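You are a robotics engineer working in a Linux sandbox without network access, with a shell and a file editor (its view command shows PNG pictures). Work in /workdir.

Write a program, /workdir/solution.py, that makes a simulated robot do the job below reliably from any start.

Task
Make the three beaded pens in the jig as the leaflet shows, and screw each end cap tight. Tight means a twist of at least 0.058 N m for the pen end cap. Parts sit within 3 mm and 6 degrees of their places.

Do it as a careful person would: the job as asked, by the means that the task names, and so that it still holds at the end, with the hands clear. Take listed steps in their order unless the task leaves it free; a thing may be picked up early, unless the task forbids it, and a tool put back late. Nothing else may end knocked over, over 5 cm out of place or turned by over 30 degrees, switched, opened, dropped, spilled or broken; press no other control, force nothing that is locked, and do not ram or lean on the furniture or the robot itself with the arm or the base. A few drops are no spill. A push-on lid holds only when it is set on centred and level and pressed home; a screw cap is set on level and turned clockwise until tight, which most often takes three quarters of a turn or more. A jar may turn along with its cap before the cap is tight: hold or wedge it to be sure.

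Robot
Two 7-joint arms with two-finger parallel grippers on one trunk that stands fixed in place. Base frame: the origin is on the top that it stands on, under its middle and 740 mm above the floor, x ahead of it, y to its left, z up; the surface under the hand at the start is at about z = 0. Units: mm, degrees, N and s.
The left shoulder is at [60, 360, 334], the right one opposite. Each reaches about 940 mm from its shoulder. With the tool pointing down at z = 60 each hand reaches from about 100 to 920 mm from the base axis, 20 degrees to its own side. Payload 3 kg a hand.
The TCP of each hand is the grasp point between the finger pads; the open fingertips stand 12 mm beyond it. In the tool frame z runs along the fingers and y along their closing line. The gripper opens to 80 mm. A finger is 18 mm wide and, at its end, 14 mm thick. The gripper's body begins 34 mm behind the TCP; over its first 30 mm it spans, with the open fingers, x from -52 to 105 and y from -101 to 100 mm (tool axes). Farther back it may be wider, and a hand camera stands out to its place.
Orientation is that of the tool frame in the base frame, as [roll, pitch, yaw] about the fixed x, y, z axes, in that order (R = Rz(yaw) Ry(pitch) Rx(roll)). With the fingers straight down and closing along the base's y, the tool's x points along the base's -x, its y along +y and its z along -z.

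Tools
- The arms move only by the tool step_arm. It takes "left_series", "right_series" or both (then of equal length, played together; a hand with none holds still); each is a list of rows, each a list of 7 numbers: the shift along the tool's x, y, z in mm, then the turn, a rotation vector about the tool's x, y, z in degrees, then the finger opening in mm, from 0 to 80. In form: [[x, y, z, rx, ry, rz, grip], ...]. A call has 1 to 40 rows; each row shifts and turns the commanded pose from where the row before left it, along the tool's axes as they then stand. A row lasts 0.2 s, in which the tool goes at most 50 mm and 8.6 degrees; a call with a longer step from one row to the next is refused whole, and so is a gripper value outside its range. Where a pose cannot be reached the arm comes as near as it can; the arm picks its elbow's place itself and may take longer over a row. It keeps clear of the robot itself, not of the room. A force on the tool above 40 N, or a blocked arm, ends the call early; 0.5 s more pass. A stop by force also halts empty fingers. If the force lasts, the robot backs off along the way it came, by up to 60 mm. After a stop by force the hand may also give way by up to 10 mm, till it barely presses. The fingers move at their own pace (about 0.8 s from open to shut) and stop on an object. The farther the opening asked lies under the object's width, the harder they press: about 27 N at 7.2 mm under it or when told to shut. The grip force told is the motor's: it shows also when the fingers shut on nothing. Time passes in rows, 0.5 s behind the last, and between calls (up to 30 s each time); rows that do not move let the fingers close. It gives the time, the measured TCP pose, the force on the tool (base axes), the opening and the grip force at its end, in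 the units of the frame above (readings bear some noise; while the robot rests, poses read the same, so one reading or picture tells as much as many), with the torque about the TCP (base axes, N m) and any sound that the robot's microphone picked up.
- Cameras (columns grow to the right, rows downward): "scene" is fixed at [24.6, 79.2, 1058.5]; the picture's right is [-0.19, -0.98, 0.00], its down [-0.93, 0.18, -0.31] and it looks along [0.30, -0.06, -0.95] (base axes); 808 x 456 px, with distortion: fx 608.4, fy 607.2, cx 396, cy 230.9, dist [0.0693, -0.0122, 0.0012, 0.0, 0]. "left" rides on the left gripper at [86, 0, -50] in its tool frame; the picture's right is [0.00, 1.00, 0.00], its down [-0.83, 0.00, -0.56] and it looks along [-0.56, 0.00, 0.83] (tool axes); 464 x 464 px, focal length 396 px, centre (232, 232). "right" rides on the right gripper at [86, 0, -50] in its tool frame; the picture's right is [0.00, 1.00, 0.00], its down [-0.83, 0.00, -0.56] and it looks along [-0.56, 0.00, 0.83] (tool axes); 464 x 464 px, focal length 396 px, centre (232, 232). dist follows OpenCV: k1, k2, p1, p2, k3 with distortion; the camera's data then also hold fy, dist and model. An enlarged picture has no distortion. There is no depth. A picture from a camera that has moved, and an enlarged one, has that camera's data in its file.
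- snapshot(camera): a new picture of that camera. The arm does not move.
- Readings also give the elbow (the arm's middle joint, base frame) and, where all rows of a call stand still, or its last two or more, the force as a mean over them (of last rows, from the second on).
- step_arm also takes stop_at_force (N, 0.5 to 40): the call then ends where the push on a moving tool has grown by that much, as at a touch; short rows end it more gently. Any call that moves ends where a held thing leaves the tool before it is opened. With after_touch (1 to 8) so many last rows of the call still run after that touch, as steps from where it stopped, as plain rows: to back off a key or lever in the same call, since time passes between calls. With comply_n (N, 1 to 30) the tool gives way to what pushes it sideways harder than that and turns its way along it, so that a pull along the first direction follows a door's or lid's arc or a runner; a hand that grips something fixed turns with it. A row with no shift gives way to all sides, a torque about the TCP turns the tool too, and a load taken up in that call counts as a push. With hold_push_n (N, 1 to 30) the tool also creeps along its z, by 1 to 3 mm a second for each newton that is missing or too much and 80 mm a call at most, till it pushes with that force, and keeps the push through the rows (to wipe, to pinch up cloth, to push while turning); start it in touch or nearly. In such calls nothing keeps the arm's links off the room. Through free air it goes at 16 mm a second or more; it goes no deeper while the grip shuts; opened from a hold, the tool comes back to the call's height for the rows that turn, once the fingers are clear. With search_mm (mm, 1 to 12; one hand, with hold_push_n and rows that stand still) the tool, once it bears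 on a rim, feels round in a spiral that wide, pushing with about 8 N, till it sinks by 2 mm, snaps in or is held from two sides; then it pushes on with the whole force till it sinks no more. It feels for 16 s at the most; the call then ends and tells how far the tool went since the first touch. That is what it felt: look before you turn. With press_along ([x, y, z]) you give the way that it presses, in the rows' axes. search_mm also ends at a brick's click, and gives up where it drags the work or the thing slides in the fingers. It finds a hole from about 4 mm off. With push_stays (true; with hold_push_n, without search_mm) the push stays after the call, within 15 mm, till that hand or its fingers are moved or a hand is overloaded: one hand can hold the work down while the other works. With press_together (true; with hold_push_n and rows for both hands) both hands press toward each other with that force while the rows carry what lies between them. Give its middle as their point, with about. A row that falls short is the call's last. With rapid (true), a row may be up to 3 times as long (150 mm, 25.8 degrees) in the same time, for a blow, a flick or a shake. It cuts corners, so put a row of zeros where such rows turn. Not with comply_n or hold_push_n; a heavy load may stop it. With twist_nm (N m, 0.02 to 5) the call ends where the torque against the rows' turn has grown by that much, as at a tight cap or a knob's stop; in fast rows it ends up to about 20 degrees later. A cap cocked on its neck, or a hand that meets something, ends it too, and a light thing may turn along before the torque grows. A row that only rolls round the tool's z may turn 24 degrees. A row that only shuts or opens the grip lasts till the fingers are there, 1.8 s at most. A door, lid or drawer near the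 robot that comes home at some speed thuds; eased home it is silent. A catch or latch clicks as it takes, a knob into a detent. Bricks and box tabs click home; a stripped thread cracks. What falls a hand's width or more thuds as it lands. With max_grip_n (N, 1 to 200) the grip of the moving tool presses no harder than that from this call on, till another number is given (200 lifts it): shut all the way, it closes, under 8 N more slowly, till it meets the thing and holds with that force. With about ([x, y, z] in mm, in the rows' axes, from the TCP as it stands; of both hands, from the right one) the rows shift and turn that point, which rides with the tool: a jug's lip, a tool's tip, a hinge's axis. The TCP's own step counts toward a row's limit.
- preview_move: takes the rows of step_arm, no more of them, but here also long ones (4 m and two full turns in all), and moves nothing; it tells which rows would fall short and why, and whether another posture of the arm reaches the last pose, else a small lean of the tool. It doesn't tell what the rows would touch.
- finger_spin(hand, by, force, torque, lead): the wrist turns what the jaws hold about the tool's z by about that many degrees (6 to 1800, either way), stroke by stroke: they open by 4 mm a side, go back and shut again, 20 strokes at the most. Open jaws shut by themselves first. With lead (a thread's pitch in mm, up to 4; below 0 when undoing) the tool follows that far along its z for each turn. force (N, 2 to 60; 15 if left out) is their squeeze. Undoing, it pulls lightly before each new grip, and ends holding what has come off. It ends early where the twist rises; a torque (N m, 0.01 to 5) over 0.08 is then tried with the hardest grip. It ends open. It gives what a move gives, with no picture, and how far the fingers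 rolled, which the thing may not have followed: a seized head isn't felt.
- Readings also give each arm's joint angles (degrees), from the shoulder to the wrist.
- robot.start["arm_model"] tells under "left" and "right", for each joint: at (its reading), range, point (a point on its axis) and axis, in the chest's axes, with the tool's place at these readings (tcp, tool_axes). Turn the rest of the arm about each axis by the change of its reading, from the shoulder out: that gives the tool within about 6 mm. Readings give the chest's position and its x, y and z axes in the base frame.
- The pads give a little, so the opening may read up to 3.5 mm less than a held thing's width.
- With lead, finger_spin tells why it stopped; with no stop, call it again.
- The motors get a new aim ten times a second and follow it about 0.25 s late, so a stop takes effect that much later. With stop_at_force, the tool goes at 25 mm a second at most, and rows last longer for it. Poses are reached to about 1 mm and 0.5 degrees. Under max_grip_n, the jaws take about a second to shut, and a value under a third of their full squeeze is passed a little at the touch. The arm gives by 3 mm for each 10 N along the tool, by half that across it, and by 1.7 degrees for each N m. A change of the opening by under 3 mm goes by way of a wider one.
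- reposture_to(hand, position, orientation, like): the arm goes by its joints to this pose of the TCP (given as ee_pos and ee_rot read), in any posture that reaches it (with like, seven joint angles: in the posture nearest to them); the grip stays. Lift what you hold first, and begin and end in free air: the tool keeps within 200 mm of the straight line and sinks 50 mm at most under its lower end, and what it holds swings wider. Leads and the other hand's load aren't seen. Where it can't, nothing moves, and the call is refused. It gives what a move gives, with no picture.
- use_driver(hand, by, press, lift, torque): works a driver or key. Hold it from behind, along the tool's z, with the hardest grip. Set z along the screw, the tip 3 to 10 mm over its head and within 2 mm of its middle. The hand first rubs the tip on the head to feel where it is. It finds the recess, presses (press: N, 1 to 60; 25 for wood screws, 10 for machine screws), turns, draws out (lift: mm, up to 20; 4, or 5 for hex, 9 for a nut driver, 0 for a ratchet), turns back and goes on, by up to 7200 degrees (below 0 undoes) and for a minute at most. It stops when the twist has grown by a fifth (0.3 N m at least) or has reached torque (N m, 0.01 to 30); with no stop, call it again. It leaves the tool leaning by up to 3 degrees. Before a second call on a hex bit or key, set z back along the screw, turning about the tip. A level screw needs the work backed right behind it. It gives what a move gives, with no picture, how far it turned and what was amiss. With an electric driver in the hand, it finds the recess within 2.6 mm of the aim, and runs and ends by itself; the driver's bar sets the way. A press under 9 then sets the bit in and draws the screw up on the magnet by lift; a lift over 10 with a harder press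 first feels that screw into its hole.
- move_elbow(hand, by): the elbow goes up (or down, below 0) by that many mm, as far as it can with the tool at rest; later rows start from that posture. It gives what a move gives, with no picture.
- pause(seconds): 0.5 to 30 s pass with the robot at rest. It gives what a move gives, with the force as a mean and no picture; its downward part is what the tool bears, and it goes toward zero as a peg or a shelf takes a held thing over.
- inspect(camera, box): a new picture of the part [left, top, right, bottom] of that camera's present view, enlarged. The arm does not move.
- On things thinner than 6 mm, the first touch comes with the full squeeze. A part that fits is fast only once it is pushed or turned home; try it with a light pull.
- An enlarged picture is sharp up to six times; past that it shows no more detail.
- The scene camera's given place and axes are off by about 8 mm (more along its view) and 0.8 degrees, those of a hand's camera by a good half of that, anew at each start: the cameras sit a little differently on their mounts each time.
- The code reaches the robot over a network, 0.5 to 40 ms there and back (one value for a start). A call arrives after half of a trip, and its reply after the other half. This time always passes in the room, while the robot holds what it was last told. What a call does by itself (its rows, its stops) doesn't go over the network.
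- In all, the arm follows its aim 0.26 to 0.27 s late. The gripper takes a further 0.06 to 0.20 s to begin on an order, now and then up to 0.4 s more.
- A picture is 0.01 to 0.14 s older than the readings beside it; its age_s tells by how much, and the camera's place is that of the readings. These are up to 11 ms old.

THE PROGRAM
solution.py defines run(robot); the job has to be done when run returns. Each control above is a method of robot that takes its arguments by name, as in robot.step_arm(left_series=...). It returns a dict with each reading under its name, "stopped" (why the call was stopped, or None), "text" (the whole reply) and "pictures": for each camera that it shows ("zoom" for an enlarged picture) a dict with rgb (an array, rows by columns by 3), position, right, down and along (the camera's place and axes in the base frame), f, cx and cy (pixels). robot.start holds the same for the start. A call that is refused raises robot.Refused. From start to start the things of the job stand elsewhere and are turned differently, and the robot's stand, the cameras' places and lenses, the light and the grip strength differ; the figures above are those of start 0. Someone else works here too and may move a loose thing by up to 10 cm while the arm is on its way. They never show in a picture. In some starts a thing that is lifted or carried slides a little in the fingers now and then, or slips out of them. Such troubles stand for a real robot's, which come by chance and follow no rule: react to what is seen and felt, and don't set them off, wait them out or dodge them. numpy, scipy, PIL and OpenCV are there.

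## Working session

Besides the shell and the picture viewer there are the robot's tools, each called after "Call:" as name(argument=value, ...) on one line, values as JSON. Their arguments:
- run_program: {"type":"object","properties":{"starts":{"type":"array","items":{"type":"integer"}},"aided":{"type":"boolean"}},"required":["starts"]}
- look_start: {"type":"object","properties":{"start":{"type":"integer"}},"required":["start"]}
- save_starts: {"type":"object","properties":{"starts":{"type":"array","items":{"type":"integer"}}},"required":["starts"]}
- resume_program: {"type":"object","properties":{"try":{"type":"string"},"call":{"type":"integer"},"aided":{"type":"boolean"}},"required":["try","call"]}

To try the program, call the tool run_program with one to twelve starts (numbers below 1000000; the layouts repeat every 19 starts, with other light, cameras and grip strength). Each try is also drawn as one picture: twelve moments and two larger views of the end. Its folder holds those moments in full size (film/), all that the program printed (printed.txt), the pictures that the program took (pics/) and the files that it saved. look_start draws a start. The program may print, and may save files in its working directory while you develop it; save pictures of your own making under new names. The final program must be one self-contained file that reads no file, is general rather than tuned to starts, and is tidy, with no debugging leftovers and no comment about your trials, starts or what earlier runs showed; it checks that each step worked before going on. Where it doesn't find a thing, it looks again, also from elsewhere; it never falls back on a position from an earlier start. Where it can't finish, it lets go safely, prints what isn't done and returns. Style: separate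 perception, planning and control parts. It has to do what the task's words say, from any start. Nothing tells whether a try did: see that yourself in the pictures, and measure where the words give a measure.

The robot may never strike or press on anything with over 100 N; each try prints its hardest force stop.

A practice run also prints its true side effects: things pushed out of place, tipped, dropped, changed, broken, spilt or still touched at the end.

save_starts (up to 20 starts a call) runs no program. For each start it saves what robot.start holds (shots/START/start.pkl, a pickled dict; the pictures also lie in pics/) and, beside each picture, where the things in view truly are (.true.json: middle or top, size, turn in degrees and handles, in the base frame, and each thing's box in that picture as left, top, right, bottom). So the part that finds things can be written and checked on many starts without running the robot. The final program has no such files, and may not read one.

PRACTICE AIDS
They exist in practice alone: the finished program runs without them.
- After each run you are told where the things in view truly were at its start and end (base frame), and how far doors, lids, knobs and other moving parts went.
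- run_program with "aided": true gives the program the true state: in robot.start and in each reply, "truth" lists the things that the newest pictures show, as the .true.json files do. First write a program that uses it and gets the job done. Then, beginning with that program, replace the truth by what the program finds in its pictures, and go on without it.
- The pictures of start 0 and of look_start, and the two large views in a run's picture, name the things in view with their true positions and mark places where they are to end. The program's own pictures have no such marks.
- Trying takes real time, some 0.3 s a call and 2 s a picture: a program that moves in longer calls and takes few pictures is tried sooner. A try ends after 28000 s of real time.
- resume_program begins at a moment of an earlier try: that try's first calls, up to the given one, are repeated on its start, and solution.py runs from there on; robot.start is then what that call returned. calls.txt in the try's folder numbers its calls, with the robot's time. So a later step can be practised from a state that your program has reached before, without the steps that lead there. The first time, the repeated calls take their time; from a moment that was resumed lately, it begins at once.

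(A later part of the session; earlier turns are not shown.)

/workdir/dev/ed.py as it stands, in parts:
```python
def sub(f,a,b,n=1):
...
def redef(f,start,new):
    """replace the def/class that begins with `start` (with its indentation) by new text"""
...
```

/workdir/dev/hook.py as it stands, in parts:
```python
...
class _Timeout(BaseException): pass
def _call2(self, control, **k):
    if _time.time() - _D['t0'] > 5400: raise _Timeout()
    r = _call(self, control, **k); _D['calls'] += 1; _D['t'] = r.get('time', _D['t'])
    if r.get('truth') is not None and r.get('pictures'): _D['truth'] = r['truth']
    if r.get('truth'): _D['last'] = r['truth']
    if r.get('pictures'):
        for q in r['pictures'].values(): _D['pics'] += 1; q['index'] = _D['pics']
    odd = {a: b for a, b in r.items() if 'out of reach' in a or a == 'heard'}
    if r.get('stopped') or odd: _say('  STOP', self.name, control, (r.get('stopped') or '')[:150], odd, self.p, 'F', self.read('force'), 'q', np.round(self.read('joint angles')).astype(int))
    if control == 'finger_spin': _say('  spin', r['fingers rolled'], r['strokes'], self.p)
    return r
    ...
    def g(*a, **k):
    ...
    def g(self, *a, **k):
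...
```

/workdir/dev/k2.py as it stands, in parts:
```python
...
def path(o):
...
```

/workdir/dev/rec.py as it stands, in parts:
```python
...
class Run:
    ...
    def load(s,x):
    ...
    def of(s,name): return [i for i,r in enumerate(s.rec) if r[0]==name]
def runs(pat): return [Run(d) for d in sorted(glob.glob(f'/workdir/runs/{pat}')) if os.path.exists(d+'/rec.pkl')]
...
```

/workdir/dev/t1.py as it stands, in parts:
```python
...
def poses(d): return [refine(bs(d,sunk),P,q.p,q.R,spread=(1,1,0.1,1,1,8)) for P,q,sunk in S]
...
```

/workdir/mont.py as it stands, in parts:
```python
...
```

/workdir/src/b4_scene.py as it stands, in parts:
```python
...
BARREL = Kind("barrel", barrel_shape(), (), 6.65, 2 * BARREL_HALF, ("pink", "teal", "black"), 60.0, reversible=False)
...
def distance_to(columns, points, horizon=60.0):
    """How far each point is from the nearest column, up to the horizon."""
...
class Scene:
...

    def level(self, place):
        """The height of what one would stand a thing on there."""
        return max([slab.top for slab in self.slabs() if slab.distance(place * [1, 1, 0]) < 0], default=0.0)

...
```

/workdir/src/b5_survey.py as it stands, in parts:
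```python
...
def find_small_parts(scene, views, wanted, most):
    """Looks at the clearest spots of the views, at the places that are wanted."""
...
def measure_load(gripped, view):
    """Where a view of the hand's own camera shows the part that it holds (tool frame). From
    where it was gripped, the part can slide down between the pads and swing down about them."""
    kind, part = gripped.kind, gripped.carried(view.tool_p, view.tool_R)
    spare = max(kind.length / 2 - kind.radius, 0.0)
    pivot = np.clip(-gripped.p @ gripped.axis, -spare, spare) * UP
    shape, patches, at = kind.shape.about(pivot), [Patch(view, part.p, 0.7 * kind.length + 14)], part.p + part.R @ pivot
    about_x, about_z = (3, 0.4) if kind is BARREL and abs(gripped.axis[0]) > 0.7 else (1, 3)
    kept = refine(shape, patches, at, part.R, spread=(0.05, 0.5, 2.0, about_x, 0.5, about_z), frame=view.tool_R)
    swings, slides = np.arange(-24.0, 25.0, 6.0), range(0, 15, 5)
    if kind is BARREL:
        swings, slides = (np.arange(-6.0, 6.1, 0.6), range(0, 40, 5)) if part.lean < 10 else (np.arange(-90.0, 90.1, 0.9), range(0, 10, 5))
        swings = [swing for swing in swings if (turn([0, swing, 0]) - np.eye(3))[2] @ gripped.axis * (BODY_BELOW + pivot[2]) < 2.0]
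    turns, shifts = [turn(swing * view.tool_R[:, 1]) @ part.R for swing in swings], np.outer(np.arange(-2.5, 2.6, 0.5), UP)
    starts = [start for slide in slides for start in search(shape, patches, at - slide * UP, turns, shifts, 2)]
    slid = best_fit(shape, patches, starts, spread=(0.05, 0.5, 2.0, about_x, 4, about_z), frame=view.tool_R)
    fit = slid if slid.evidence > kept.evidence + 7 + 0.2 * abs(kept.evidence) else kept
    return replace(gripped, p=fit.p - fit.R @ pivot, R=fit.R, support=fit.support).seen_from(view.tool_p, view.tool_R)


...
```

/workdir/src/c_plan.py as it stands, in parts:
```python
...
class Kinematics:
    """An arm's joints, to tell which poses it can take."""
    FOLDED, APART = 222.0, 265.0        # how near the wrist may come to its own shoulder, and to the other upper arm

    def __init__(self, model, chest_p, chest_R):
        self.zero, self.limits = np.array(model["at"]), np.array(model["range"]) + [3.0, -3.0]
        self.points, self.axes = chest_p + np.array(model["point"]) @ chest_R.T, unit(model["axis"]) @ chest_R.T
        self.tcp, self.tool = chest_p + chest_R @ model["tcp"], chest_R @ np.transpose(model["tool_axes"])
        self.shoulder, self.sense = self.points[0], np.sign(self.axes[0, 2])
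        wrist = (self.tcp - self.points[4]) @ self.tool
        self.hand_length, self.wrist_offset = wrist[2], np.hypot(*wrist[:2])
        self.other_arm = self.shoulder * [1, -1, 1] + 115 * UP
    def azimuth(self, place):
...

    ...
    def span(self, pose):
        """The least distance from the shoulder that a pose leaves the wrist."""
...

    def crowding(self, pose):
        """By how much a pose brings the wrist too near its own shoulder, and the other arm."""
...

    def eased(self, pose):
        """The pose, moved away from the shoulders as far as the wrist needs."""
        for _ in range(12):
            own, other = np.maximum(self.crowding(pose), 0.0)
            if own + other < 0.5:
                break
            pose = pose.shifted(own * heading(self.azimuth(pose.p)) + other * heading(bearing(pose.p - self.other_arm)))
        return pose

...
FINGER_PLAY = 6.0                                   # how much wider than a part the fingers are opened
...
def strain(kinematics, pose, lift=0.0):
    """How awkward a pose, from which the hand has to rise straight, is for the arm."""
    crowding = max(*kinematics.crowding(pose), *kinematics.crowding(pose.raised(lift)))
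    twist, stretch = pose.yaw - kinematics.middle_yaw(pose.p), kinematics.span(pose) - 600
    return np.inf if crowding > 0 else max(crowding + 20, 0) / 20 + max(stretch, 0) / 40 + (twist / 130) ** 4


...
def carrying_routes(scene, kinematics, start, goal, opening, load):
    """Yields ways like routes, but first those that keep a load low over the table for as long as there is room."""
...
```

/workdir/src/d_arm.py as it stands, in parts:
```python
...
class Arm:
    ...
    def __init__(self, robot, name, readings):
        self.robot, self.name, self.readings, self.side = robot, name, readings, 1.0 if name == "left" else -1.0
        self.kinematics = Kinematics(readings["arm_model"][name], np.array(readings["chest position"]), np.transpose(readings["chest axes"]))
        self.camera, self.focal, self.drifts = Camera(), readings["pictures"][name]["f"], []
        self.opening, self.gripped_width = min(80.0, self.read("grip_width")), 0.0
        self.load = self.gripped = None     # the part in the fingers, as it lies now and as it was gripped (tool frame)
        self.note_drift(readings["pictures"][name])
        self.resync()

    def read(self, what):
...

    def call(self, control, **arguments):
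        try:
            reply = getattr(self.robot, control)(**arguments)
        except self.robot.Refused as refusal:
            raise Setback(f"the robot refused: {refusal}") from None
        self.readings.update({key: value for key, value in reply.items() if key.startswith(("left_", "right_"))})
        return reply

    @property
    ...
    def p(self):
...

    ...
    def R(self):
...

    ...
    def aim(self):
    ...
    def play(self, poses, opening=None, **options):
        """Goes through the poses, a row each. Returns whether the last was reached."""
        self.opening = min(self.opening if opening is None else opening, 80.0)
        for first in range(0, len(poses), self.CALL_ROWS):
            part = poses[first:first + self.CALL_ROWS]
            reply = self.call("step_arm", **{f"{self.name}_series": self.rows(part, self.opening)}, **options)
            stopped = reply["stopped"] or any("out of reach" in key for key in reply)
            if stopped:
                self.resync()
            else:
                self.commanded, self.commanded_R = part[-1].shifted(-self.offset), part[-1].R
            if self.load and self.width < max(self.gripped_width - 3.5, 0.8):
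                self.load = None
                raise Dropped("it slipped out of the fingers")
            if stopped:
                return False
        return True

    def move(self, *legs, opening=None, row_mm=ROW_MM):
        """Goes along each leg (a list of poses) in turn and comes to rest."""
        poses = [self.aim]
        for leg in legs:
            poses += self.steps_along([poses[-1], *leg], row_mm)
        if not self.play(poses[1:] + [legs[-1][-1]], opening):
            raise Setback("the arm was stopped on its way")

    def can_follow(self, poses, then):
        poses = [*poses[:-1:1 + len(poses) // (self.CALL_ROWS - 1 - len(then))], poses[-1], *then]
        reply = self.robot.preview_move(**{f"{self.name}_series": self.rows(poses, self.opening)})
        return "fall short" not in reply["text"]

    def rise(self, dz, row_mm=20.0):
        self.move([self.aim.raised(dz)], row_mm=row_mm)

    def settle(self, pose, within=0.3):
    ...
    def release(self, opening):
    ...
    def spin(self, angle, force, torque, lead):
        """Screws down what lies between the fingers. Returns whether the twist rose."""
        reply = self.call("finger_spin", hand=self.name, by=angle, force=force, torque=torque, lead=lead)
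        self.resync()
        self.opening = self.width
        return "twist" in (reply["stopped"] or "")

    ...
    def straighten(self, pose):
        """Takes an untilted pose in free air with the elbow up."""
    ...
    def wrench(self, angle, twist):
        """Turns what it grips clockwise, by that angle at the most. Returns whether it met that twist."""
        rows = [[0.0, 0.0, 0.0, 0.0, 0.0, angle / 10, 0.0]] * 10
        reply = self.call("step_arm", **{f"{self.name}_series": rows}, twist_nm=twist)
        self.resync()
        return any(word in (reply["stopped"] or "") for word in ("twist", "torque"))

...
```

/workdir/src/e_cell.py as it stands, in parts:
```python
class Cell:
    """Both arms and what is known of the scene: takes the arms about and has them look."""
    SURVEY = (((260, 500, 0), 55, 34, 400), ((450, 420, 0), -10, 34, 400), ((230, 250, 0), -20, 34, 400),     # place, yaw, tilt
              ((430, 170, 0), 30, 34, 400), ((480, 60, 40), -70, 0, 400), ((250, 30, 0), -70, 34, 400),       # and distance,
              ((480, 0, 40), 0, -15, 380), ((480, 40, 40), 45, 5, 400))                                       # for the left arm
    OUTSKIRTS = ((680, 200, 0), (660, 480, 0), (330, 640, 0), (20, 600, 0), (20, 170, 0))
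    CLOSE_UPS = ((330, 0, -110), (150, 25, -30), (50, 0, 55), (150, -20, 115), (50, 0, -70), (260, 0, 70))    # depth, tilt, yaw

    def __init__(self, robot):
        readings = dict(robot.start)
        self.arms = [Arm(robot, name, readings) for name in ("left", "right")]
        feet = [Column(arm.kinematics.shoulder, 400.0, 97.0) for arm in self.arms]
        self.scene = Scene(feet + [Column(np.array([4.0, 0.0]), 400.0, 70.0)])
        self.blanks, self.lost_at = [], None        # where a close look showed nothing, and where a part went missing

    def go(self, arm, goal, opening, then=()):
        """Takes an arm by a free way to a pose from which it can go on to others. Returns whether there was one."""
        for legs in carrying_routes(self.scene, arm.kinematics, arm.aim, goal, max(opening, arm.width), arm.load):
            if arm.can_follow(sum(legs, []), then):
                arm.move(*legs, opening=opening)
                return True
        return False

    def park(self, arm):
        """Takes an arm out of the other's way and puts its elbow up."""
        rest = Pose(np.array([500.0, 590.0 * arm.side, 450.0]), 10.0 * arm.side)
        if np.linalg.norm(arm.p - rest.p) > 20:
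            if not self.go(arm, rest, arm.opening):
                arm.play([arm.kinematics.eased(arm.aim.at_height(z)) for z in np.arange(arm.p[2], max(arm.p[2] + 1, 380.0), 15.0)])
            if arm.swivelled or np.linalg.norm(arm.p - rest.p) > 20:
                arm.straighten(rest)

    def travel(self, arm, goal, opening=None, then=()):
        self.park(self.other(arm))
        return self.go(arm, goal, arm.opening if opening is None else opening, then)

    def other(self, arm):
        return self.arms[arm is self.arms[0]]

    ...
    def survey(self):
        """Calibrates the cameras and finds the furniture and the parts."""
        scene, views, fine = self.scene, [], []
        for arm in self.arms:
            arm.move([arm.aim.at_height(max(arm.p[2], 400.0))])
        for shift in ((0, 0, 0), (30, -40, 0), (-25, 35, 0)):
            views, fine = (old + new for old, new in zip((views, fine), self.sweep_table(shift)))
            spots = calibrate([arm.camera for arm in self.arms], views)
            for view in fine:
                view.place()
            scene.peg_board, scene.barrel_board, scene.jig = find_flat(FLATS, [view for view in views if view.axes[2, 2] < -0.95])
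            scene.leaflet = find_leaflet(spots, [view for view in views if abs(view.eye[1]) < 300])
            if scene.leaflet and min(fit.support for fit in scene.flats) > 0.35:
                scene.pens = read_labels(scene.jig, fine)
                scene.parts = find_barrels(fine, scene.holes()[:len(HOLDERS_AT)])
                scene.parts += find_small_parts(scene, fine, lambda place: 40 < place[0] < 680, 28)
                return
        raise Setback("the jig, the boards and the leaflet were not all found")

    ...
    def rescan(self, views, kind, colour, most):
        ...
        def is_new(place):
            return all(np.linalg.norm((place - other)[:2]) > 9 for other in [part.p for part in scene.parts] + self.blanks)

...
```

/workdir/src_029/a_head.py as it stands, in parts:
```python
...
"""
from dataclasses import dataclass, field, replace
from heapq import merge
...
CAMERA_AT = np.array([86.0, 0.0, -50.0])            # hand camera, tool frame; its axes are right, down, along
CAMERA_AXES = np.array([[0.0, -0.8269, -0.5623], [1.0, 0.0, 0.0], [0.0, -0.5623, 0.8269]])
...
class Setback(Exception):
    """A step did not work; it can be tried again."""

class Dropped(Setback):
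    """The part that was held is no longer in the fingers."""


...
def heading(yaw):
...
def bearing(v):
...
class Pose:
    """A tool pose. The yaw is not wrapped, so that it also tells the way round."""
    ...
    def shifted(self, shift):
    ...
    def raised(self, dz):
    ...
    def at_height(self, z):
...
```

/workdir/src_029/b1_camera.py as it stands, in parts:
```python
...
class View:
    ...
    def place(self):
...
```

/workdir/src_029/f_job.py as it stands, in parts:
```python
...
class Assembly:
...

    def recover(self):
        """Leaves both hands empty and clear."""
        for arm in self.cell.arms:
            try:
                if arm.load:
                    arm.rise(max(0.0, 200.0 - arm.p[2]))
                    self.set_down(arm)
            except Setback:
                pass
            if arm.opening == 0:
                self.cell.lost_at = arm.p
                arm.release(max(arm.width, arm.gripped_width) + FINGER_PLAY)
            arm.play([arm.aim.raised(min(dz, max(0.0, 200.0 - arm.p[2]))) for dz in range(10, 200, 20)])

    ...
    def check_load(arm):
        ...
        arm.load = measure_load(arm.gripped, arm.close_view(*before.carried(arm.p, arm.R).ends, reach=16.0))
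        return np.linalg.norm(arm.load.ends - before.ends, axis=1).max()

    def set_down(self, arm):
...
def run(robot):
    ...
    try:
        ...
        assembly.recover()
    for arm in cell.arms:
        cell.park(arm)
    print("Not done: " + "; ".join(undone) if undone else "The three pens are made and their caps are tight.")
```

```bash
cd /workdir && cat > dev/ml1.py <<'E'
exec(open('/workdir/dev/rec.py').read())
n=0
for r in runs('026_*')+runs('030_*'):
    for i in r.of('measure_load'):
        _,a,k,res=r.rec[i]; g=a[0]; v=a[1]; n+=1
        pos,axes=v['nominal']; R=axes@CAMERA_AXES.T; p=pos+v['cam']['arm_offset']-R@CAMERA_AT
        T=[t for t in v['truth'] if g['part'].split()[0] in t['name'] and 'board' not in t['name']]
        if not T: continue
        t=min(T,key=lambda t:np.linalg.norm(t['centre']-p)); tr=(t['centre']-p)@R
        if np.linalg.norm(res['p']-g['p'])>2.5 or np.linalg.norm(tr-res['p'])>2.6:
            print(r.dir[-11:],i,g['part'][:5],'tilt %3.0f'%np.degrees(np.arctan2(R[2,0],-R[2,2])),'g',g['p'].round(1),'m',res['p'].round(1),'true',tr.round(1),'ax',np.round(100*g['R'][:,2]),np.round(100*res['R'][:,2]),'%.2f'%res['support'])
print(n)
E
python3 dev/ml1.py | sed 's/  */ /g' | cut -c1-150
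```

```text
026_start58 81 round tilt -0 g [-2.3 -0. 7.2] m [-2.3 0. 10.1] true [-1.4 0.9 8.9] ax [ 21. 0. -98.] [ 20. -1. -98.] 0.63
026_start58 82 round tilt 11 g [-2.3 -0. 7.2] m [-2.8 -0.1 10.5] true [-1.4 0.4 8.9] ax [ 21. 0. -98.] [ 22. -2. -98.] 0.57
026_start60 87 daisy tilt 0 g [-0.4 -0. 2.2] m [-0.4 -0.1 4.2] true [2.4 0.8 2.2] ax [ 0. -1. -100.] [ -4. -0. -100.] 0.59
026_start60 89 daisy tilt 0 g [-0.4 -0. 2.2] m [-0.4 0. 4.1] true [ 3.1 -0.4 2.5] ax [ 0. -1. -100.] [ -4. -0. -100.] 0.57
026_start60 90 daisy tilt -2 g [-0.4 -0. 2.2] m [-0.3 0.1 4.1] true [2.3 0.2 2.2] ax [ 0. -1. -100.] [ -4. 0. -100.] 0.56
026_start60 104 lante tilt -24 g [2.2 0. 3.9] m [3.6 0.1 7.2] true [4.6 0.2 7. ] ax [-41. -0. -91.] [-40. 0. -92.] 0.64
026_start60 105 lante tilt -24 g [2.2 0. 3.9] m [3.6 0. 7.1] true [ 4.5 -0.3 6.5] ax [-41. -0. -91.] [-39. -0. -92.] 0.61
026_start60 116 round tilt -0 g [ 0.1 -0. 5.8] m [0.1 0. 6.7] true [ 2.5 -0.3 5.5] ax [ -1. -0. -100.] [ -0. -0. -100.] 0.67
026_start60 132 end c tilt -0 g [-6.7 0. 6.1] m [-7. -0. 3.6] true [-7. -0. 4.] ax [ 70. 0. -71.] [ 94. -1. -33.] 0.46
026_start60 133 end c tilt 70 g [-6.7 0. 6.1] m [-19. -0.1 10.1] true [-8. 0.3 3.8] ax [ 70. 0. -71.] [ 77. 1. -64.] 0.43
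026_start60 135 end c tilt 44 g [-6.7 0. 6.1] m [-5. 0. 4.1] true [-7.9 0.8 4.3] ax [ 70. 0. -71.] [ 42. 2. -91.] 0.44
026_start60 137 end c tilt -0 g [-6.7 0. 6.1] m [-6.6 0.2 3.6] true [-7.5 0.2 4.1] ax [ 70. 0. -71.] [ 60. 0. -80.] 0.48
030_start86 65 round tilt 0 g [ 0.7 -0. 5.5] m [ 0.7 -0.2 12.2] true [-0. -0. 12.8] ax [-69. -0. -72.] [-77. -1. -64.] 0.56
030_start86 67 round tilt -20 g [ 0.7 -0. 5.5] m [ 3.2 -0.1 10.9] true [-0.5 -0. 12.5] ax [-69. -0. -72.] [-75. -2. -67.] 0.55
030_start86 68 round tilt -48 g [ 0.7 -0. 5.5] m [4.4 0.3 9. ] true [-1.2 0.3 13.1] ax [-69. -0. -72.] [-51. -0. -86.] 0.43
030_start86 69 round tilt -30 g [ 0.7 -0. 5.5] m [ 3.5 -0.2 10.2] true [-0.7 0.6 13.7] ax [-69. -0. -72.] [-73. -0. -69.] 0.50
030_start86 70 round tilt -46 g [ 0.7 -0. 5.5] m [ 4.3 -0.1 8.9] true [-0.3 0.2 13.4] ax [-69. -0. -72.] [-54. -0. -84.] 0.49
030_start86 72 round tilt 20 g [ 0.7 -0. 5.5] m [-1.9 -0.1 13.9] true [ 0.2 0.1 13.2] ax [-69. -0. -72.] [-33. -0. -94.] 0.59
030_start86 73 round tilt -19 g [ 0.7 -0. 5.5] m [ 2.5 -0.2 10.9] true [-0.6 0.3 13.1] ax [-69. -0. -72.] [-73. -0. -69.] 0.51
030_start86 74 round tilt -46 g [ 0.7 -0. 5.5] m [ 4.3 -0.2 8.8] true [-0.5 0.6 13. ] ax [-69. -0. -72.] [-55. -0. -83.] 0.57
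030_start86 75 round tilt -33 g [ 0.7 -0. 5.5] m [3.7 0.2 9.8] true [-0.6 0.2 13.1] ax [-69. -0. -72.] [-72. -1. -70.] 0.55
030_start92 43 barre tilt 0 g [ 1. -0. 44.] m [ 0.6 -0.1 43.9] true [-1.7 -0.7 44.9] ax [ -0. 0. -100.] [ 1. -0. -100.] 0.63
030_start94 55 barre tilt -0 g [ 0.4 0. 43.2] m [ 1.5 -0.3 49.7] true [ 0.4 -0.1 51. ] ax [ -0. -0. -100.] [ -3. 0. -100.] 0.56
030_start94 57 barre tilt 0 g [ 0.4 0. 43.2] m [-0.3 -0.2 52.1] true [ 0.2 0.4 51.1] ax [ -0. -0. -100.] [ 1. 0. -100.] 0.54
030_start94 58 barre tilt 0 g [ 0.4 0. 43.2] m [ 0.6 -0.1 51.1] true [-0.1 0.2 50.9] ax [ -0. -0. -100.] [ -1. -0. -100.] 0.54
030_start94 59 barre tilt 0 g [ 0.4 0. 43.2] m [ 0.7 -0.1 50.4] true [ 0.9 -0.5 50.7] ax [ -0. -0. -100.] [ -1. -0. -100.] 0.51
880
```

```bash
cd /workdir && python3 - <<'E'
import sys; sys.path.insert(0,'/workdir/dev')
from ed import *
sub('a','from dataclasses import','from contextlib import suppress\nfrom dataclasses import')
sub('a','''class Dropped(Setback):
    """The part that was held is no longer in the fingers."""
''','''class OutOfReach(Setback):
    """The arm could not go all the way that it was told.""" 
'''.replace('""" \n','"""\n'))
sub('d','raise Dropped(','raise Setback(')
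sub('f','raise Dropped(','raise Setback(')
sub('c','''    FOLDED, APART = 222.0, 265.0        # how near the wrist may come to its own shoulder, and to the other upper arm
''','''    FOLDED, APART = 222.0, 268.0        # how near the wrist may come to its own shoulder, and to the other upper arm
    STRETCHED = 700.0                   # and how far it may go from its own
''')
sub('c','''        """The pose, moved away from the shoulders as far as the wrist needs."""
        for _ in range(12):
            own, other = np.maximum(self.crowding(pose), 0.0)
            if own + other < 0.5:
                break
            pose = pose.shifted(own * heading(self.azimuth(pose.p)) + other * heading(bearing(pose.p - self.other_arm)))
''','''        """The pose, moved aside as far as the wrist needs."""
        for _ in range(12):
            own, other, far = np.maximum([*self.crowding(pose), self.span(pose) - self.STRETCHED], 0.0)
            if own + other + far < 0.5:
                break
            pose = pose.shifted((own - far) * heading(self.azimuth(pose.p)) + other * heading(bearing(pose.p - self.other_arm)))
''')
sub('c','''    return np.inf if crowding > 0 else max(crowding + 20, 0) / 20 + max(stretch, 0) / 40 + (twist / 130) ** 4''',
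'''    return np.inf if crowding > 0 else max(crowding + 20, 0) / 20 + (max(stretch, 0) / 55) ** 2 + (twist / 130) ** 4''')
sub('d','''        if not self.play(poses[1:] + [legs[-1][-1]], opening):
            raise Setback("the arm was stopped on its way")
''','''        if not self.play(poses[1:] + [legs[-1][-1]], opening):
            raise Setback("the arm was stopped on its way") if self.stopped else OutOfReach("the arm does not reach there")
''')
sub('d','''        self.readings.update({key: value for key, value in reply.items() if key.startswith(("left_", "right_"))})
''','''        self.readings.update({key: value for key, value in reply.items() if key.startswith(("left_", "right_"))})
        self.stopped = reply.get("stopped") or ""
''')
sub('d','''        self.opening, self.gripped_width = min(80.0, self.read("grip_width")), 0.0
''','''        self.opening, self.gripped_width, self.stopped = self.width, 0.0, ""
''')
sub('d','''stopped = reply["stopped"] or any(''','''stopped = self.stopped or any(''')
sub('d','''    def can_follow(self, poses, then):''','''    def can_follow(self, poses, then=()):''')
sub('d','''        self.move([self.aim.raised(dz)], row_mm=row_mm)
''','''        """Goes straight up, as far as it can."""
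        with suppress(OutOfReach):
            self.move([self.aim.raised(dz)], row_mm=row_mm)
''')
sub('d','''        reply = self.call("finger_spin", hand=self.name, by=angle, force=force, torque=torque, lead=lead)''','''        self.call("finger_spin", hand=self.name, by=angle, force=force, torque=torque, lead=lead)''')
sub('d','''return "twist" in (reply["stopped"] or "")''','''return "twist" in self.stopped''')
sub('d','''        reply = self.call("step_arm", **{f"{self.name}_series": rows}, twist_nm=twist)''','''        self.call("step_arm", **{f"{self.name}_series": rows}, twist_nm=twist)''')
sub('d','''return any(word in (reply["stopped"] or "") for word in ("twist", "torque"))''','''return "twist" in self.stopped or "torque" in self.stopped''')
sub('e','400.0, 97.0) for arm','400.0, 103.0) for arm')
sub('e','(20, 600, 0), (20, 170, 0))','(80, 600, 0), (110, 160, 0))')
redef('e','    def go','''    def go(self, arm, goal, opening, then=()):
        """Takes an arm by a free way to a pose from which it can go on to others. Returns whether it got there."""
        for _ in range(2):
            ways = carrying_routes(self.scene, arm.kinematics, arm.aim, goal, max(opening, arm.width), arm.load)
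            legs = next((legs for legs in ways if arm.can_follow(sum(legs, []), then)), None)
            if not legs:
                break
            with suppress(OutOfReach):
                arm.move(*legs, opening=opening)
                return not then or arm.can_follow(then)
        return False
''')
redef('e','    def park','''    def park(self, arm):
        """Takes an arm out of the other's way and puts its elbow up."""
        rest = Pose(np.array([500.0, 590.0 * arm.side, 450.0]), 10.0 * arm.side)
        if np.linalg.norm(arm.p - rest.p) < 20:
            return
        for height in (200.0, 290.0, 380.0):
            if self.go(arm, rest, arm.opening):
                break
            with suppress(OutOfReach):
                arm.move([arm.kinematics.eased(arm.aim.at_height(z)) for z in np.linspace(arm.p[2], max(arm.p[2], height), 9)[1:]])
        if arm.p[2] < 280:
            raise Setback(f"the {arm.name} arm cannot get clear")
        if arm.swivelled or np.linalg.norm(arm.p - rest.p) > 20:
            arm.straighten(rest)
''')
sub('e','''            scene.parts += find_small_parts(scene, fine, lambda place: 40 < place[0] < 680, 28)''','''            scene.parts += find_small_parts(scene, fine, scene.is_open, 28)''') if False else None
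sub('e','find_small_parts(scene, fine, lambda place: 40 < place[0] < 680, 28)','find_small_parts(scene, fine, scene.is_open, 28)')
sub('e','''            return all(np.linalg.norm((place - other)[:2]) > 9 for other in [part.p for part in scene.parts] + self.blanks)''',
'''            return scene.is_open(place) and all(np.linalg.norm((place - other)[:2]) > 9 for other in [part.p for part in scene.parts] + self.blanks)''')
sub('b4','''    def level(self, place):''','''    def is_open(self, place):
        """Whether a place lies before the robot, where its hands can get at it."""
        return 30 < place[0] < 720 and distance_to(self.fixed, place) > 0

    def level(self, place):''')
sub('f','''        return np.linalg.norm(arm.load.ends - before.ends, axis=1).max()
''','''        if arm.load.kind is not BARREL and np.linalg.norm(arm.load.p - arm.gripped.p) > 2.5:
            arm.gripped = arm.load
        return np.linalg.norm(arm.load.ends - before.ends, axis=1).max()
''')
sub('b5','np.arange(-24.0, 25.0, 6.0), range(0, 15, 5)','np.arange(-24.0, 25.0, 6.0), range(0, 10, 5)')
redef('f','    def recover','''    def recover(self):
        """Leaves both hands empty and clear."""
        for arm in self.cell.arms:
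            with suppress(Setback):
                if arm.load:
                    self.set_down(arm)
            with suppress(Setback):
                if arm.opening == 0:
                    self.cell.lost_at = arm.p
                    arm.release(max(arm.width, arm.gripped_width) + FINGER_PLAY)
                arm.rise(max(0.0, 200.0 - arm.p[2]))
''')
sub('f','''    for arm in cell.arms:
        cell.park(arm)
    print(''','''    for arm in cell.arms:
        with suppress(Setback):
            cell.park(arm)
    print(''')
E
sed -i 's/> 5400: raise/> 4300: raise/' dev/hook.py; grep -n "def redef" -A14 dev/ed.py | head -20; python3 build.py hook; sed -n '/def go/,/def travel/p' src/e_cell.py | head -8
```

```text
5:def redef(f,start,new):
6-    """replace the def/class that begins with `start` (with its indentation) by new text"""
7-    import glob,re
8-    f=glob.glob(f'/workdir/src/{f}*.py')[0]
9-    L=open(f).read().split('\n'); hits=[i for i,l in enumerate(L) if l.lstrip().startswith(start)]; assert len(hits)==1,(f,start,hits)
10-    i=hits[0]; ind=len(L[i])-len(L[i].lstrip()); j=i+1
11-    while j<len(L) and (not L[j].strip() or len(L[j])-len(L[j].lstrip())>ind): j+=1
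12-    while not L[j-1].strip(): j-=1
13-    if not new.strip():
14-        while j<len(L) and not L[j].strip(): j+=1
15-        L[i:j]=[]
16-    else: L[i:j]=new.strip('\n').split('\n')
17-    open(f,'w').write('\n'.join(L))
2572 lines
    def go(self, arm, goal, opening, then=()):
        """Takes an arm by a free way to a pose from which it can go on to others. Returns whether there was one."""
        for legs in carrying_routes(self.scene, arm.kinematics, arm.aim, goal, max(opening, arm.width), arm.load):
            if arm.can_follow(sum(legs, []), then):
                arm.move(*legs, opening=opening)
                return True
        return False
Traceback (most recent call last):
  File "<stdin>", line 55, in <module>
  File "/workdir/dev/ed.py", line 9, in redef
    L=open(f).read().split('\n'); hits=[i for i,l in enumerate(L) if l.lstrip().startswith(start)]; assert len(hits)==1,(f,start,hits)
                                                                                                           ^^^^^^^^^^^^
AssertionError: ('/workdir/src/e_cell.py', '    def go', [])
```

```bash
cd /workdir && ls && wc -l src/*.py && cat dev/ed.py && cat src/e_cell.py
```

```text
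build.py
dev
lg.sh
mont.py
pics
runs
shots
solution.py
src
src_016
src_019
src_026
src_028
src_029
start0
tmp
   112 src/a_head.py
   142 src/b1_camera.py
   223 src/b2_fit.py
   174 src/b3_shapes.py
   274 src/b4_scene.py
   291 src/b5_survey.py
   395 src/c_plan.py
   211 src/d_arm.py
   284 src/e_cell.py
   362 src/f_job.py
  2468 total
def sub(f,a,b,n=1):
    import glob
    f=glob.glob(f'/workdir/src/{f}*.py')[0]
    s=open(f).read(); assert a in s,(f,a); open(f,'w').write(s.replace(a,b) if n==0 else s.replace(a,b,n))
def redef(f,start,new):
    """replace the def/class that begins with `start` (with its indentation) by new text"""
    import glob,re
    f=glob.glob(f'/workdir/src/{f}*.py')[0]
    L=open(f).read().split('\n'); hits=[i for i,l in enumerate(L) if l.lstrip().startswith(start)]; assert len(hits)==1,(f,start,hits)
    i=hits[0]; ind=len(L[i])-len(L[i].lstrip()); j=i+1
    while j<len(L) and (not L[j].strip() or len(L[j])-len(L[j].lstrip())>ind): j+=1
    while not L[j-1].strip(): j-=1
    if not new.strip():
        while j<len(L) and not L[j].strip(): j+=1
        L[i:j]=[]
    else: L[i:j]=new.strip('\n').split('\n')
    open(f,'w').write('\n'.join(L))


class Cell:
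    """Both arms and what is known of the scene: takes the arms about and has them look."""
    SURVEY = (((260, 500, 0), 55, 34, 400), ((450, 420, 0), -10, 34, 400), ((230, 250, 0), -20, 34, 400),     # place, yaw, tilt
              ((430, 170, 0), 30, 34, 400), ((480, 60, 40), -70, 0, 400), ((250, 30, 0), -70, 34, 400),       # and distance,
              ((480, 0, 40), 0, -15, 380), ((480, 40, 40), 45, 5, 400))                                       # for the left arm
    OUTSKIRTS = ((680, 200, 0), (660, 480, 0), (330, 640, 0), (80, 600, 0), (110, 160, 0))
    CLOSE_UPS = ((330, 0, -110), (150, 25, -30), (50, 0, 55), (150, -20, 115), (50, 0, -70), (260, 0, 70))    # depth, tilt, yaw

    def __init__(self, robot):
        readings = dict(robot.start)
        self.arms = [Arm(robot, name, readings) for name in ("left", "right")]
        feet = [Column(arm.kinematics.shoulder, 400.0, 103.0) for arm in self.arms]
        self.scene = Scene(feet + [Column(np.array([4.0, 0.0]), 400.0, 70.0)])
        self.blanks, self.lost_at = [], None        # where a close look showed nothing, and where a part went missing

    def go(self, arm, goal, opening, then=()):
        """Takes an arm by a free way to a pose from which it can go on to others. Returns whether there was one."""
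        for legs in carrying_routes(self.scene, arm.kinematics, arm.aim, goal, max(opening, arm.width), arm.load):
            if arm.can_follow(sum(legs, []), then):
                arm.move(*legs, opening=opening)
                return True
        return False

    def park(self, arm):
        """Takes an arm out of the other's way and puts its elbow up."""
        rest = Pose(np.array([500.0, 590.0 * arm.side, 450.0]), 10.0 * arm.side)
        if np.linalg.norm(arm.p - rest.p) > 20:
            if not self.go(arm, rest, arm.opening):
                arm.play([arm.kinematics.eased(arm.aim.at_height(z)) for z in np.arange(arm.p[2], max(arm.p[2] + 1, 380.0), 15.0)])
            if arm.swivelled or np.linalg.norm(arm.p - rest.p) > 20:
                arm.straighten(rest)

    def travel(self, arm, goal, opening=None, then=()):
        self.park(self.other(arm))
        return self.go(arm, goal, arm.opening if opening is None else opening, then)

    def other(self, arm):
        return self.arms[arm is self.arms[0]]

    def visit(self, arm, options):
        """Goes to the first of the options that it can get to."""
        return any(self.travel(arm, option.pose) for option in distinct(options, 12))

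    def arms_for(self, place):
        return sorted(self.arms, key=lambda arm: abs(arm.kinematics.radius(place) - 490))

    def look(self, arm, places, depths, count, reach, views=(), but=None, along=None):
        """Close views from several sides, aimed at the first of some places."""
        views = list(views)
        for _ in range(count):
            eyes = [view.eye for view in views]
            if self.visit(arm, viewpoints(self.scene, arm.kinematics, places[0], depths, arm.aim.yaw, arm.width, arm.load, eyes, but, along=along)):
                views.append(arm.close_view(*places, reach=reach))
        return views

    def look_down(self, arm, places):
        return [arm.fine_views()[1] for place in places
                if self.visit(arm, overviews(self.scene, arm.kinematics, place, 400.0, arm.aim.yaw, arm.width, arm.load))]

    def sweep_table(self, shift):
        """Views of the whole table: all of them, and those from straight above once more, finer."""
        views, fine = [], []
        for arm in self.arms:
            self.park(arm)
        for arm in self.arms:
            for place, yaw, tilt, distance in self.SURVEY:
                pose = Pose.looking_at(np.add(place, shift) * [1, arm.side, 1], yaw * arm.side, tilt, distance)
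                if self.travel(arm, pose):
                    whole, *finer = arm.fine_views() if tilt == CAMERA_DOWN_TILT else [arm.view()]
                    views.append(whole)
                    fine += finer
        return views, fine

    def survey(self):
        """Calibrates the cameras and finds the furniture and the parts."""
        scene, views, fine = self.scene, [], []
        for arm in self.arms:
            arm.move([arm.aim.at_height(max(arm.p[2], 400.0))])
        for shift in ((0, 0, 0), (30, -40, 0), (-25, 35, 0)):
            views, fine = (old + new for old, new in zip((views, fine), self.sweep_table(shift)))
            spots = calibrate([arm.camera for arm in self.arms], views)
            for view in fine:
                view.place()
            scene.peg_board, scene.barrel_board, scene.jig = find_flat(FLATS, [view for view in views if view.axes[2, 2] < -0.95])
            scene.leaflet = find_leaflet(spots, [view for view in views if abs(view.eye[1]) < 300])
            if scene.leaflet and min(fit.support for fit in scene.flats) > 0.35:
                scene.pens = read_labels(scene.jig, fine)
                scene.parts = find_barrels(fine, scene.holes()[:len(HOLDERS_AT)])
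                scene.parts += find_small_parts(scene, fine, lambda place: 40 < place[0] < 680, 28)
                return
        raise Setback("the jig, the boards and the leaflet were not all found")

    def sight_sockets(self, arm):
        """Close views of the jig's sockets from all round, each with the socket's place and pixel.
        There are none if the jig is not where it was."""
        scene, sightings = self.scene, []
        sockets = [scene.socket(pen) for pen in scene.pens]
        for depth, tilt, yaw in self.CLOSE_UPS:
            yaw = arm.kinematics.middle_yaw(sockets[1]) + arm.kinematics.sense * yaw
            if self.visit(arm, viewpoints(scene, arm.kinematics, sockets[1], (depth, depth + 60), yaw, arm.width, None, [], lean=tilt)):
                views = [(arm.close_view(place - 10 * UP, reach=32.0), place) for place in filter(arm.faces, sockets)]
                fits = [measure_socket([view], place, scene.jig.R) for view, place in views]
                if len(fits) > 1 and max(fit.support for fit in fits) < 0.2:
                    return []
                sightings += [(view, place, view.project(fit.p)) for (view, place), fit in zip(views, fits) if fit.support > 0.35]
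        return sightings

    def calibrate_near(self, arm):
        """Refines an arm's camera on the jig's sockets."""
        for _ in range(3):
            sightings = self.sight_sockets(arm)
            if len(sightings) >= 8 and calibrate_near(arm.camera, sightings, self.scene.socket(self.scene.pens[1])):
                return
            self.refind(arm, JIG)
        raise Setback("the jig's sockets are not seen")

    def refind(self, arm, model):
        """Looks for a flat thing that may have been moved."""
        old = self.scene.flats[FLATS.index(model)]
        arm.rise(max(0.0, 200.0 - arm.p[2]))
        views = self.look_down(arm, old.p + np.array([[0, 60, 0], [0, -60, 0]]))
        for new in find_flat([model], views) if views else []:
            if new.support > 0.3 and np.linalg.norm(new.p - old.p) < 150:
                self.scene.shift(FLATS.index(model), new)

    def rescan(self, views, kind, colour, most):
        """Adds what these views show beside what is known: barrels or small parts, whichever is missed."""
        scene = self.scene

        def is_new(place):
            return all(np.linalg.norm((place - other)[:2]) > 9 for other in [part.p for part in scene.parts] + self.blanks)

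        if kind is BARREL:
            scene.parts += [part for part in find_barrels(views, scene.holes()) if is_new(part.p) and part.support > 0.3]
            scene.parts += find_fallen(views, colour, [part.p for part in scene.parts + [pen.barrel for pen in scene.pens] if part and part.kind is BARREL])
        else:
            scene.parts += [part for part in find_small_parts(scene, views, is_new, most) if is_new(part.p)]

    def look_round(self, place):
        """Views round a place where a part went missing; what it lay on may have been moved."""
        arm = self.arms_for(place)[0]
        views = self.look_down(arm, place * [1, 1, 0] + np.array([[-30, 60, 0], [50, 0, 0], [-30, -60, 0]]))
        for model, fit in zip(FLATS, self.scene.flats):
            if views and is_gone(model, fit, views):
                self.refind(arm, model)
        return views

    def searches(self, kind, colour):
        """Looks further each time that it is asked: where a part was lost, more closely at what it
        may be taken for, all over the table and along its edges."""
        for shift in (None, (0, 0, 0), (35, -45, 0), (-35, 45, 0)):
            if shift:
                fine = self.sweep_table(shift)[1]
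                self.scene.parts = [part for part in self.scene.parts if part.sure]
                self.rescan(fine, kind, colour, 40)
                self.blanks = []
                yield
            for _ in range(2):
                if self.lost_at is not None:
                    place, self.lost_at = self.lost_at, None
                    self.rescan(self.look_round(place), kind, colour, 10)
                    yield
            for part in self.scene.lookalikes(kind, colour)[:4]:
                self.examine(self.arms_for(part.p)[0], part)
                yield
            for arm in self.arms if shift else ():
                self.rescan(self.look_down(arm, np.add(self.OUTSKIRTS, shift) * [1, arm.side, 1]), kind, colour, 15)
                yield

    def look_at_part(self, arms, part, count, views=(), along=None):
        """Adds so many close views of a loose part, by the first arm that can."""
        if part.sunk:
            places, depths, reach = [part.tip, part.tip - 75 * UP], (45, 90), 14.0
        else:
            places, depths, reach = [part.p, *part.ends][:1 + 2 * (part.kind is BARREL)], (110, 180, 260), 26.0
        wanted = len(views) + count
        for arm in arms:
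            views = self.look(arm, places, depths, wanted - len(views), reach, views, part, along)
        return views

    def examine_barrel(self, arms, part):
        views = self.look_at_part(arms, part, 2 if part.sunk else 3)
        if views and part.sunk:
            foot, _, depth = min(self.scene.holes(), key=lambda hole: np.linalg.norm(hole[0] - part.p))
            seen = measure_barrel(views, foot, bearing(part.R[:, 0]), depth)
            return seen if seen.support > 0.3 else None
        colour = min(BARREL.colours, key=lambda name: colour_misfit(part.hsv, name))
        seen = views and [measure_fallen(views, [(part.p, part.R)]), *find_fallen(views, colour, [])]
        return max((one for one in seen if one.support > 0.3 and np.linalg.norm(one.p - part.p) < 60), key=lambda one: one.support, default=None)

    def examine_small_part(self, arms, part):
        views = self.look_at_part(arms, part, 2)
        seen = views and measure_part(part, views)
        if views and (not seen or seen.lean > 0 or seen.support < 0.55):
            views = self.look_at_part(arms, part, 1, views)
            seen = measure_part(seen or part, views)
        for _ in range(3 if seen and seen.kind is DAISY else 0):
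            seen, clear = find_hole(seen, views)
            if clear:
                break
            views = self.look_at_part(arms, part, 1, views, seen.axis)
        return seen or None

    def examine(self, arm, part):
        """Looks closely at a part and notes what is really there."""
        scene = self.scene
        if arm.swivelled:
            self.park(arm)
        seen = (self.examine_barrel if part.kind is BARREL else self.examine_small_part)((arm, self.other(arm)), part)
        scene.parts = [other for other in scene.parts if other is not part
                       and not (seen and np.linalg.norm((other.p - seen.p)[:2]) < 9)] + ([seen] if seen else [])
        if seen:
            seen.examined = True
        else:
            self.blanks.append(part.p)
            self.lost_at = part.p if part.sure else self.lost_at
        return seen

    def find(self, kind, colour, pen):
        """A loose part of that kind and colour for a pen, looked at closely."""
        searches = self.searches(kind, colour)
        for _ in range(50):
            candidates = self.scene.candidates(kind, colour)
            if candidates:
                grasp = next(self.grasps(candidates[0], pen), None)
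                seen = self.examine(grasp.arm if grasp else self.arms_for(candidates[0].p)[0], candidates[0])
                if seen in self.scene.candidates(kind, colour):
                    return seen
            elif next(searches, True):
                break
        return None

    def grasps(self, part, pen):
        """Both arms' grasps that lead on to the pen, if one is given, or bring the part to a better place; the best first."""
        def of(arm, how):
            leads_on = {}
            far = abs(arm.kinematics.radius(part.p) - 490) / 150 + 0.7 * (arm.p[2] > 400)
            for option in islice(grasps(self.scene, arm.kinematics, part, *how), 300):
                load = option.load
                key = (*np.round(np.divide(upright_tilts(load), 6)), round(abs(load.R[1, 0])), round(load.p @ load.axis / 15))
                if pen and option.direct and key not in leads_on:
                    leads_on[key] = any(placings(self.scene, arm.kinematics, load, option.opening, pen, option.pose.yaw, part))
                if not option.direct or leads_on.get(key):
                    yield replace(option, cost=option.cost + far, arm=arm)

        for how in (COARSE, FINE):
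            yield from merge(*(of(arm, how) for arm in self.arms), key=lambda option: option.cost)

    def measure_pen(self, arm, pen):
        """Looks at where a pen's rod stands."""
        for _ in range(2):
            foot = self.scene.socket(pen) * [1, 1, 0] + PLATE_TOP * UP
            views = self.look(arm, foot + np.outer([2 * BARREL_HALF, 48], UP), (45, 90), 2, 12.0)
            yaw = bearing((pen.barrel.R @ [1, 0, 0]) if pen.barrel else self.scene.jig.R[:, 1])
            barrel = views and measure_barrel(views, foot, yaw, SOCKET_TOP - PLATE_TOP, pen.beaded)
            if barrel and barrel.support > 0.25:
                pen.barrel = barrel
                return views
            self.refind(arm, JIG)
        raise Setback(f"the {pen.colour} barrel is not seen in its socket")

    def measure_seat(self, arm, pen, kind, below, turns, highest):
        """Looks at how a part sits on a pen, on top of so many others."""
        seat, views = pen.seat(kind, below), []
        place = pen.barrel.p + seat * pen.barrel.axis
        for _ in range(3):
            views = self.look(arm, [place, place + 6 * UP], (75, 110, 150), 1 + (len(turns) > 5), 24.0, views)
            fit = views and measure_seat(kind, pen.barrel, seat, views, turns, highest)
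            if fit and fit.support > (0.25 if kind is DAISY else 0.4):
                return replace(fit, p=fit.p - place)
        return None

    def measure_mouth(self, arm, pen):
        """Looks at where a pen's socket is."""
        for _ in range(2):
            socket = self.scene.socket(pen)
            views = self.look(arm, [socket, socket - 20 * UP], (190, 260), 2, 28.0)
            fit = views and measure_socket(views, socket, self.scene.jig.R)
            if fit and fit.support > 0.35:
                return fit.p
            self.refind(arm, JIG)
        raise Setback(f"the {pen.colour} socket is not seen")
```

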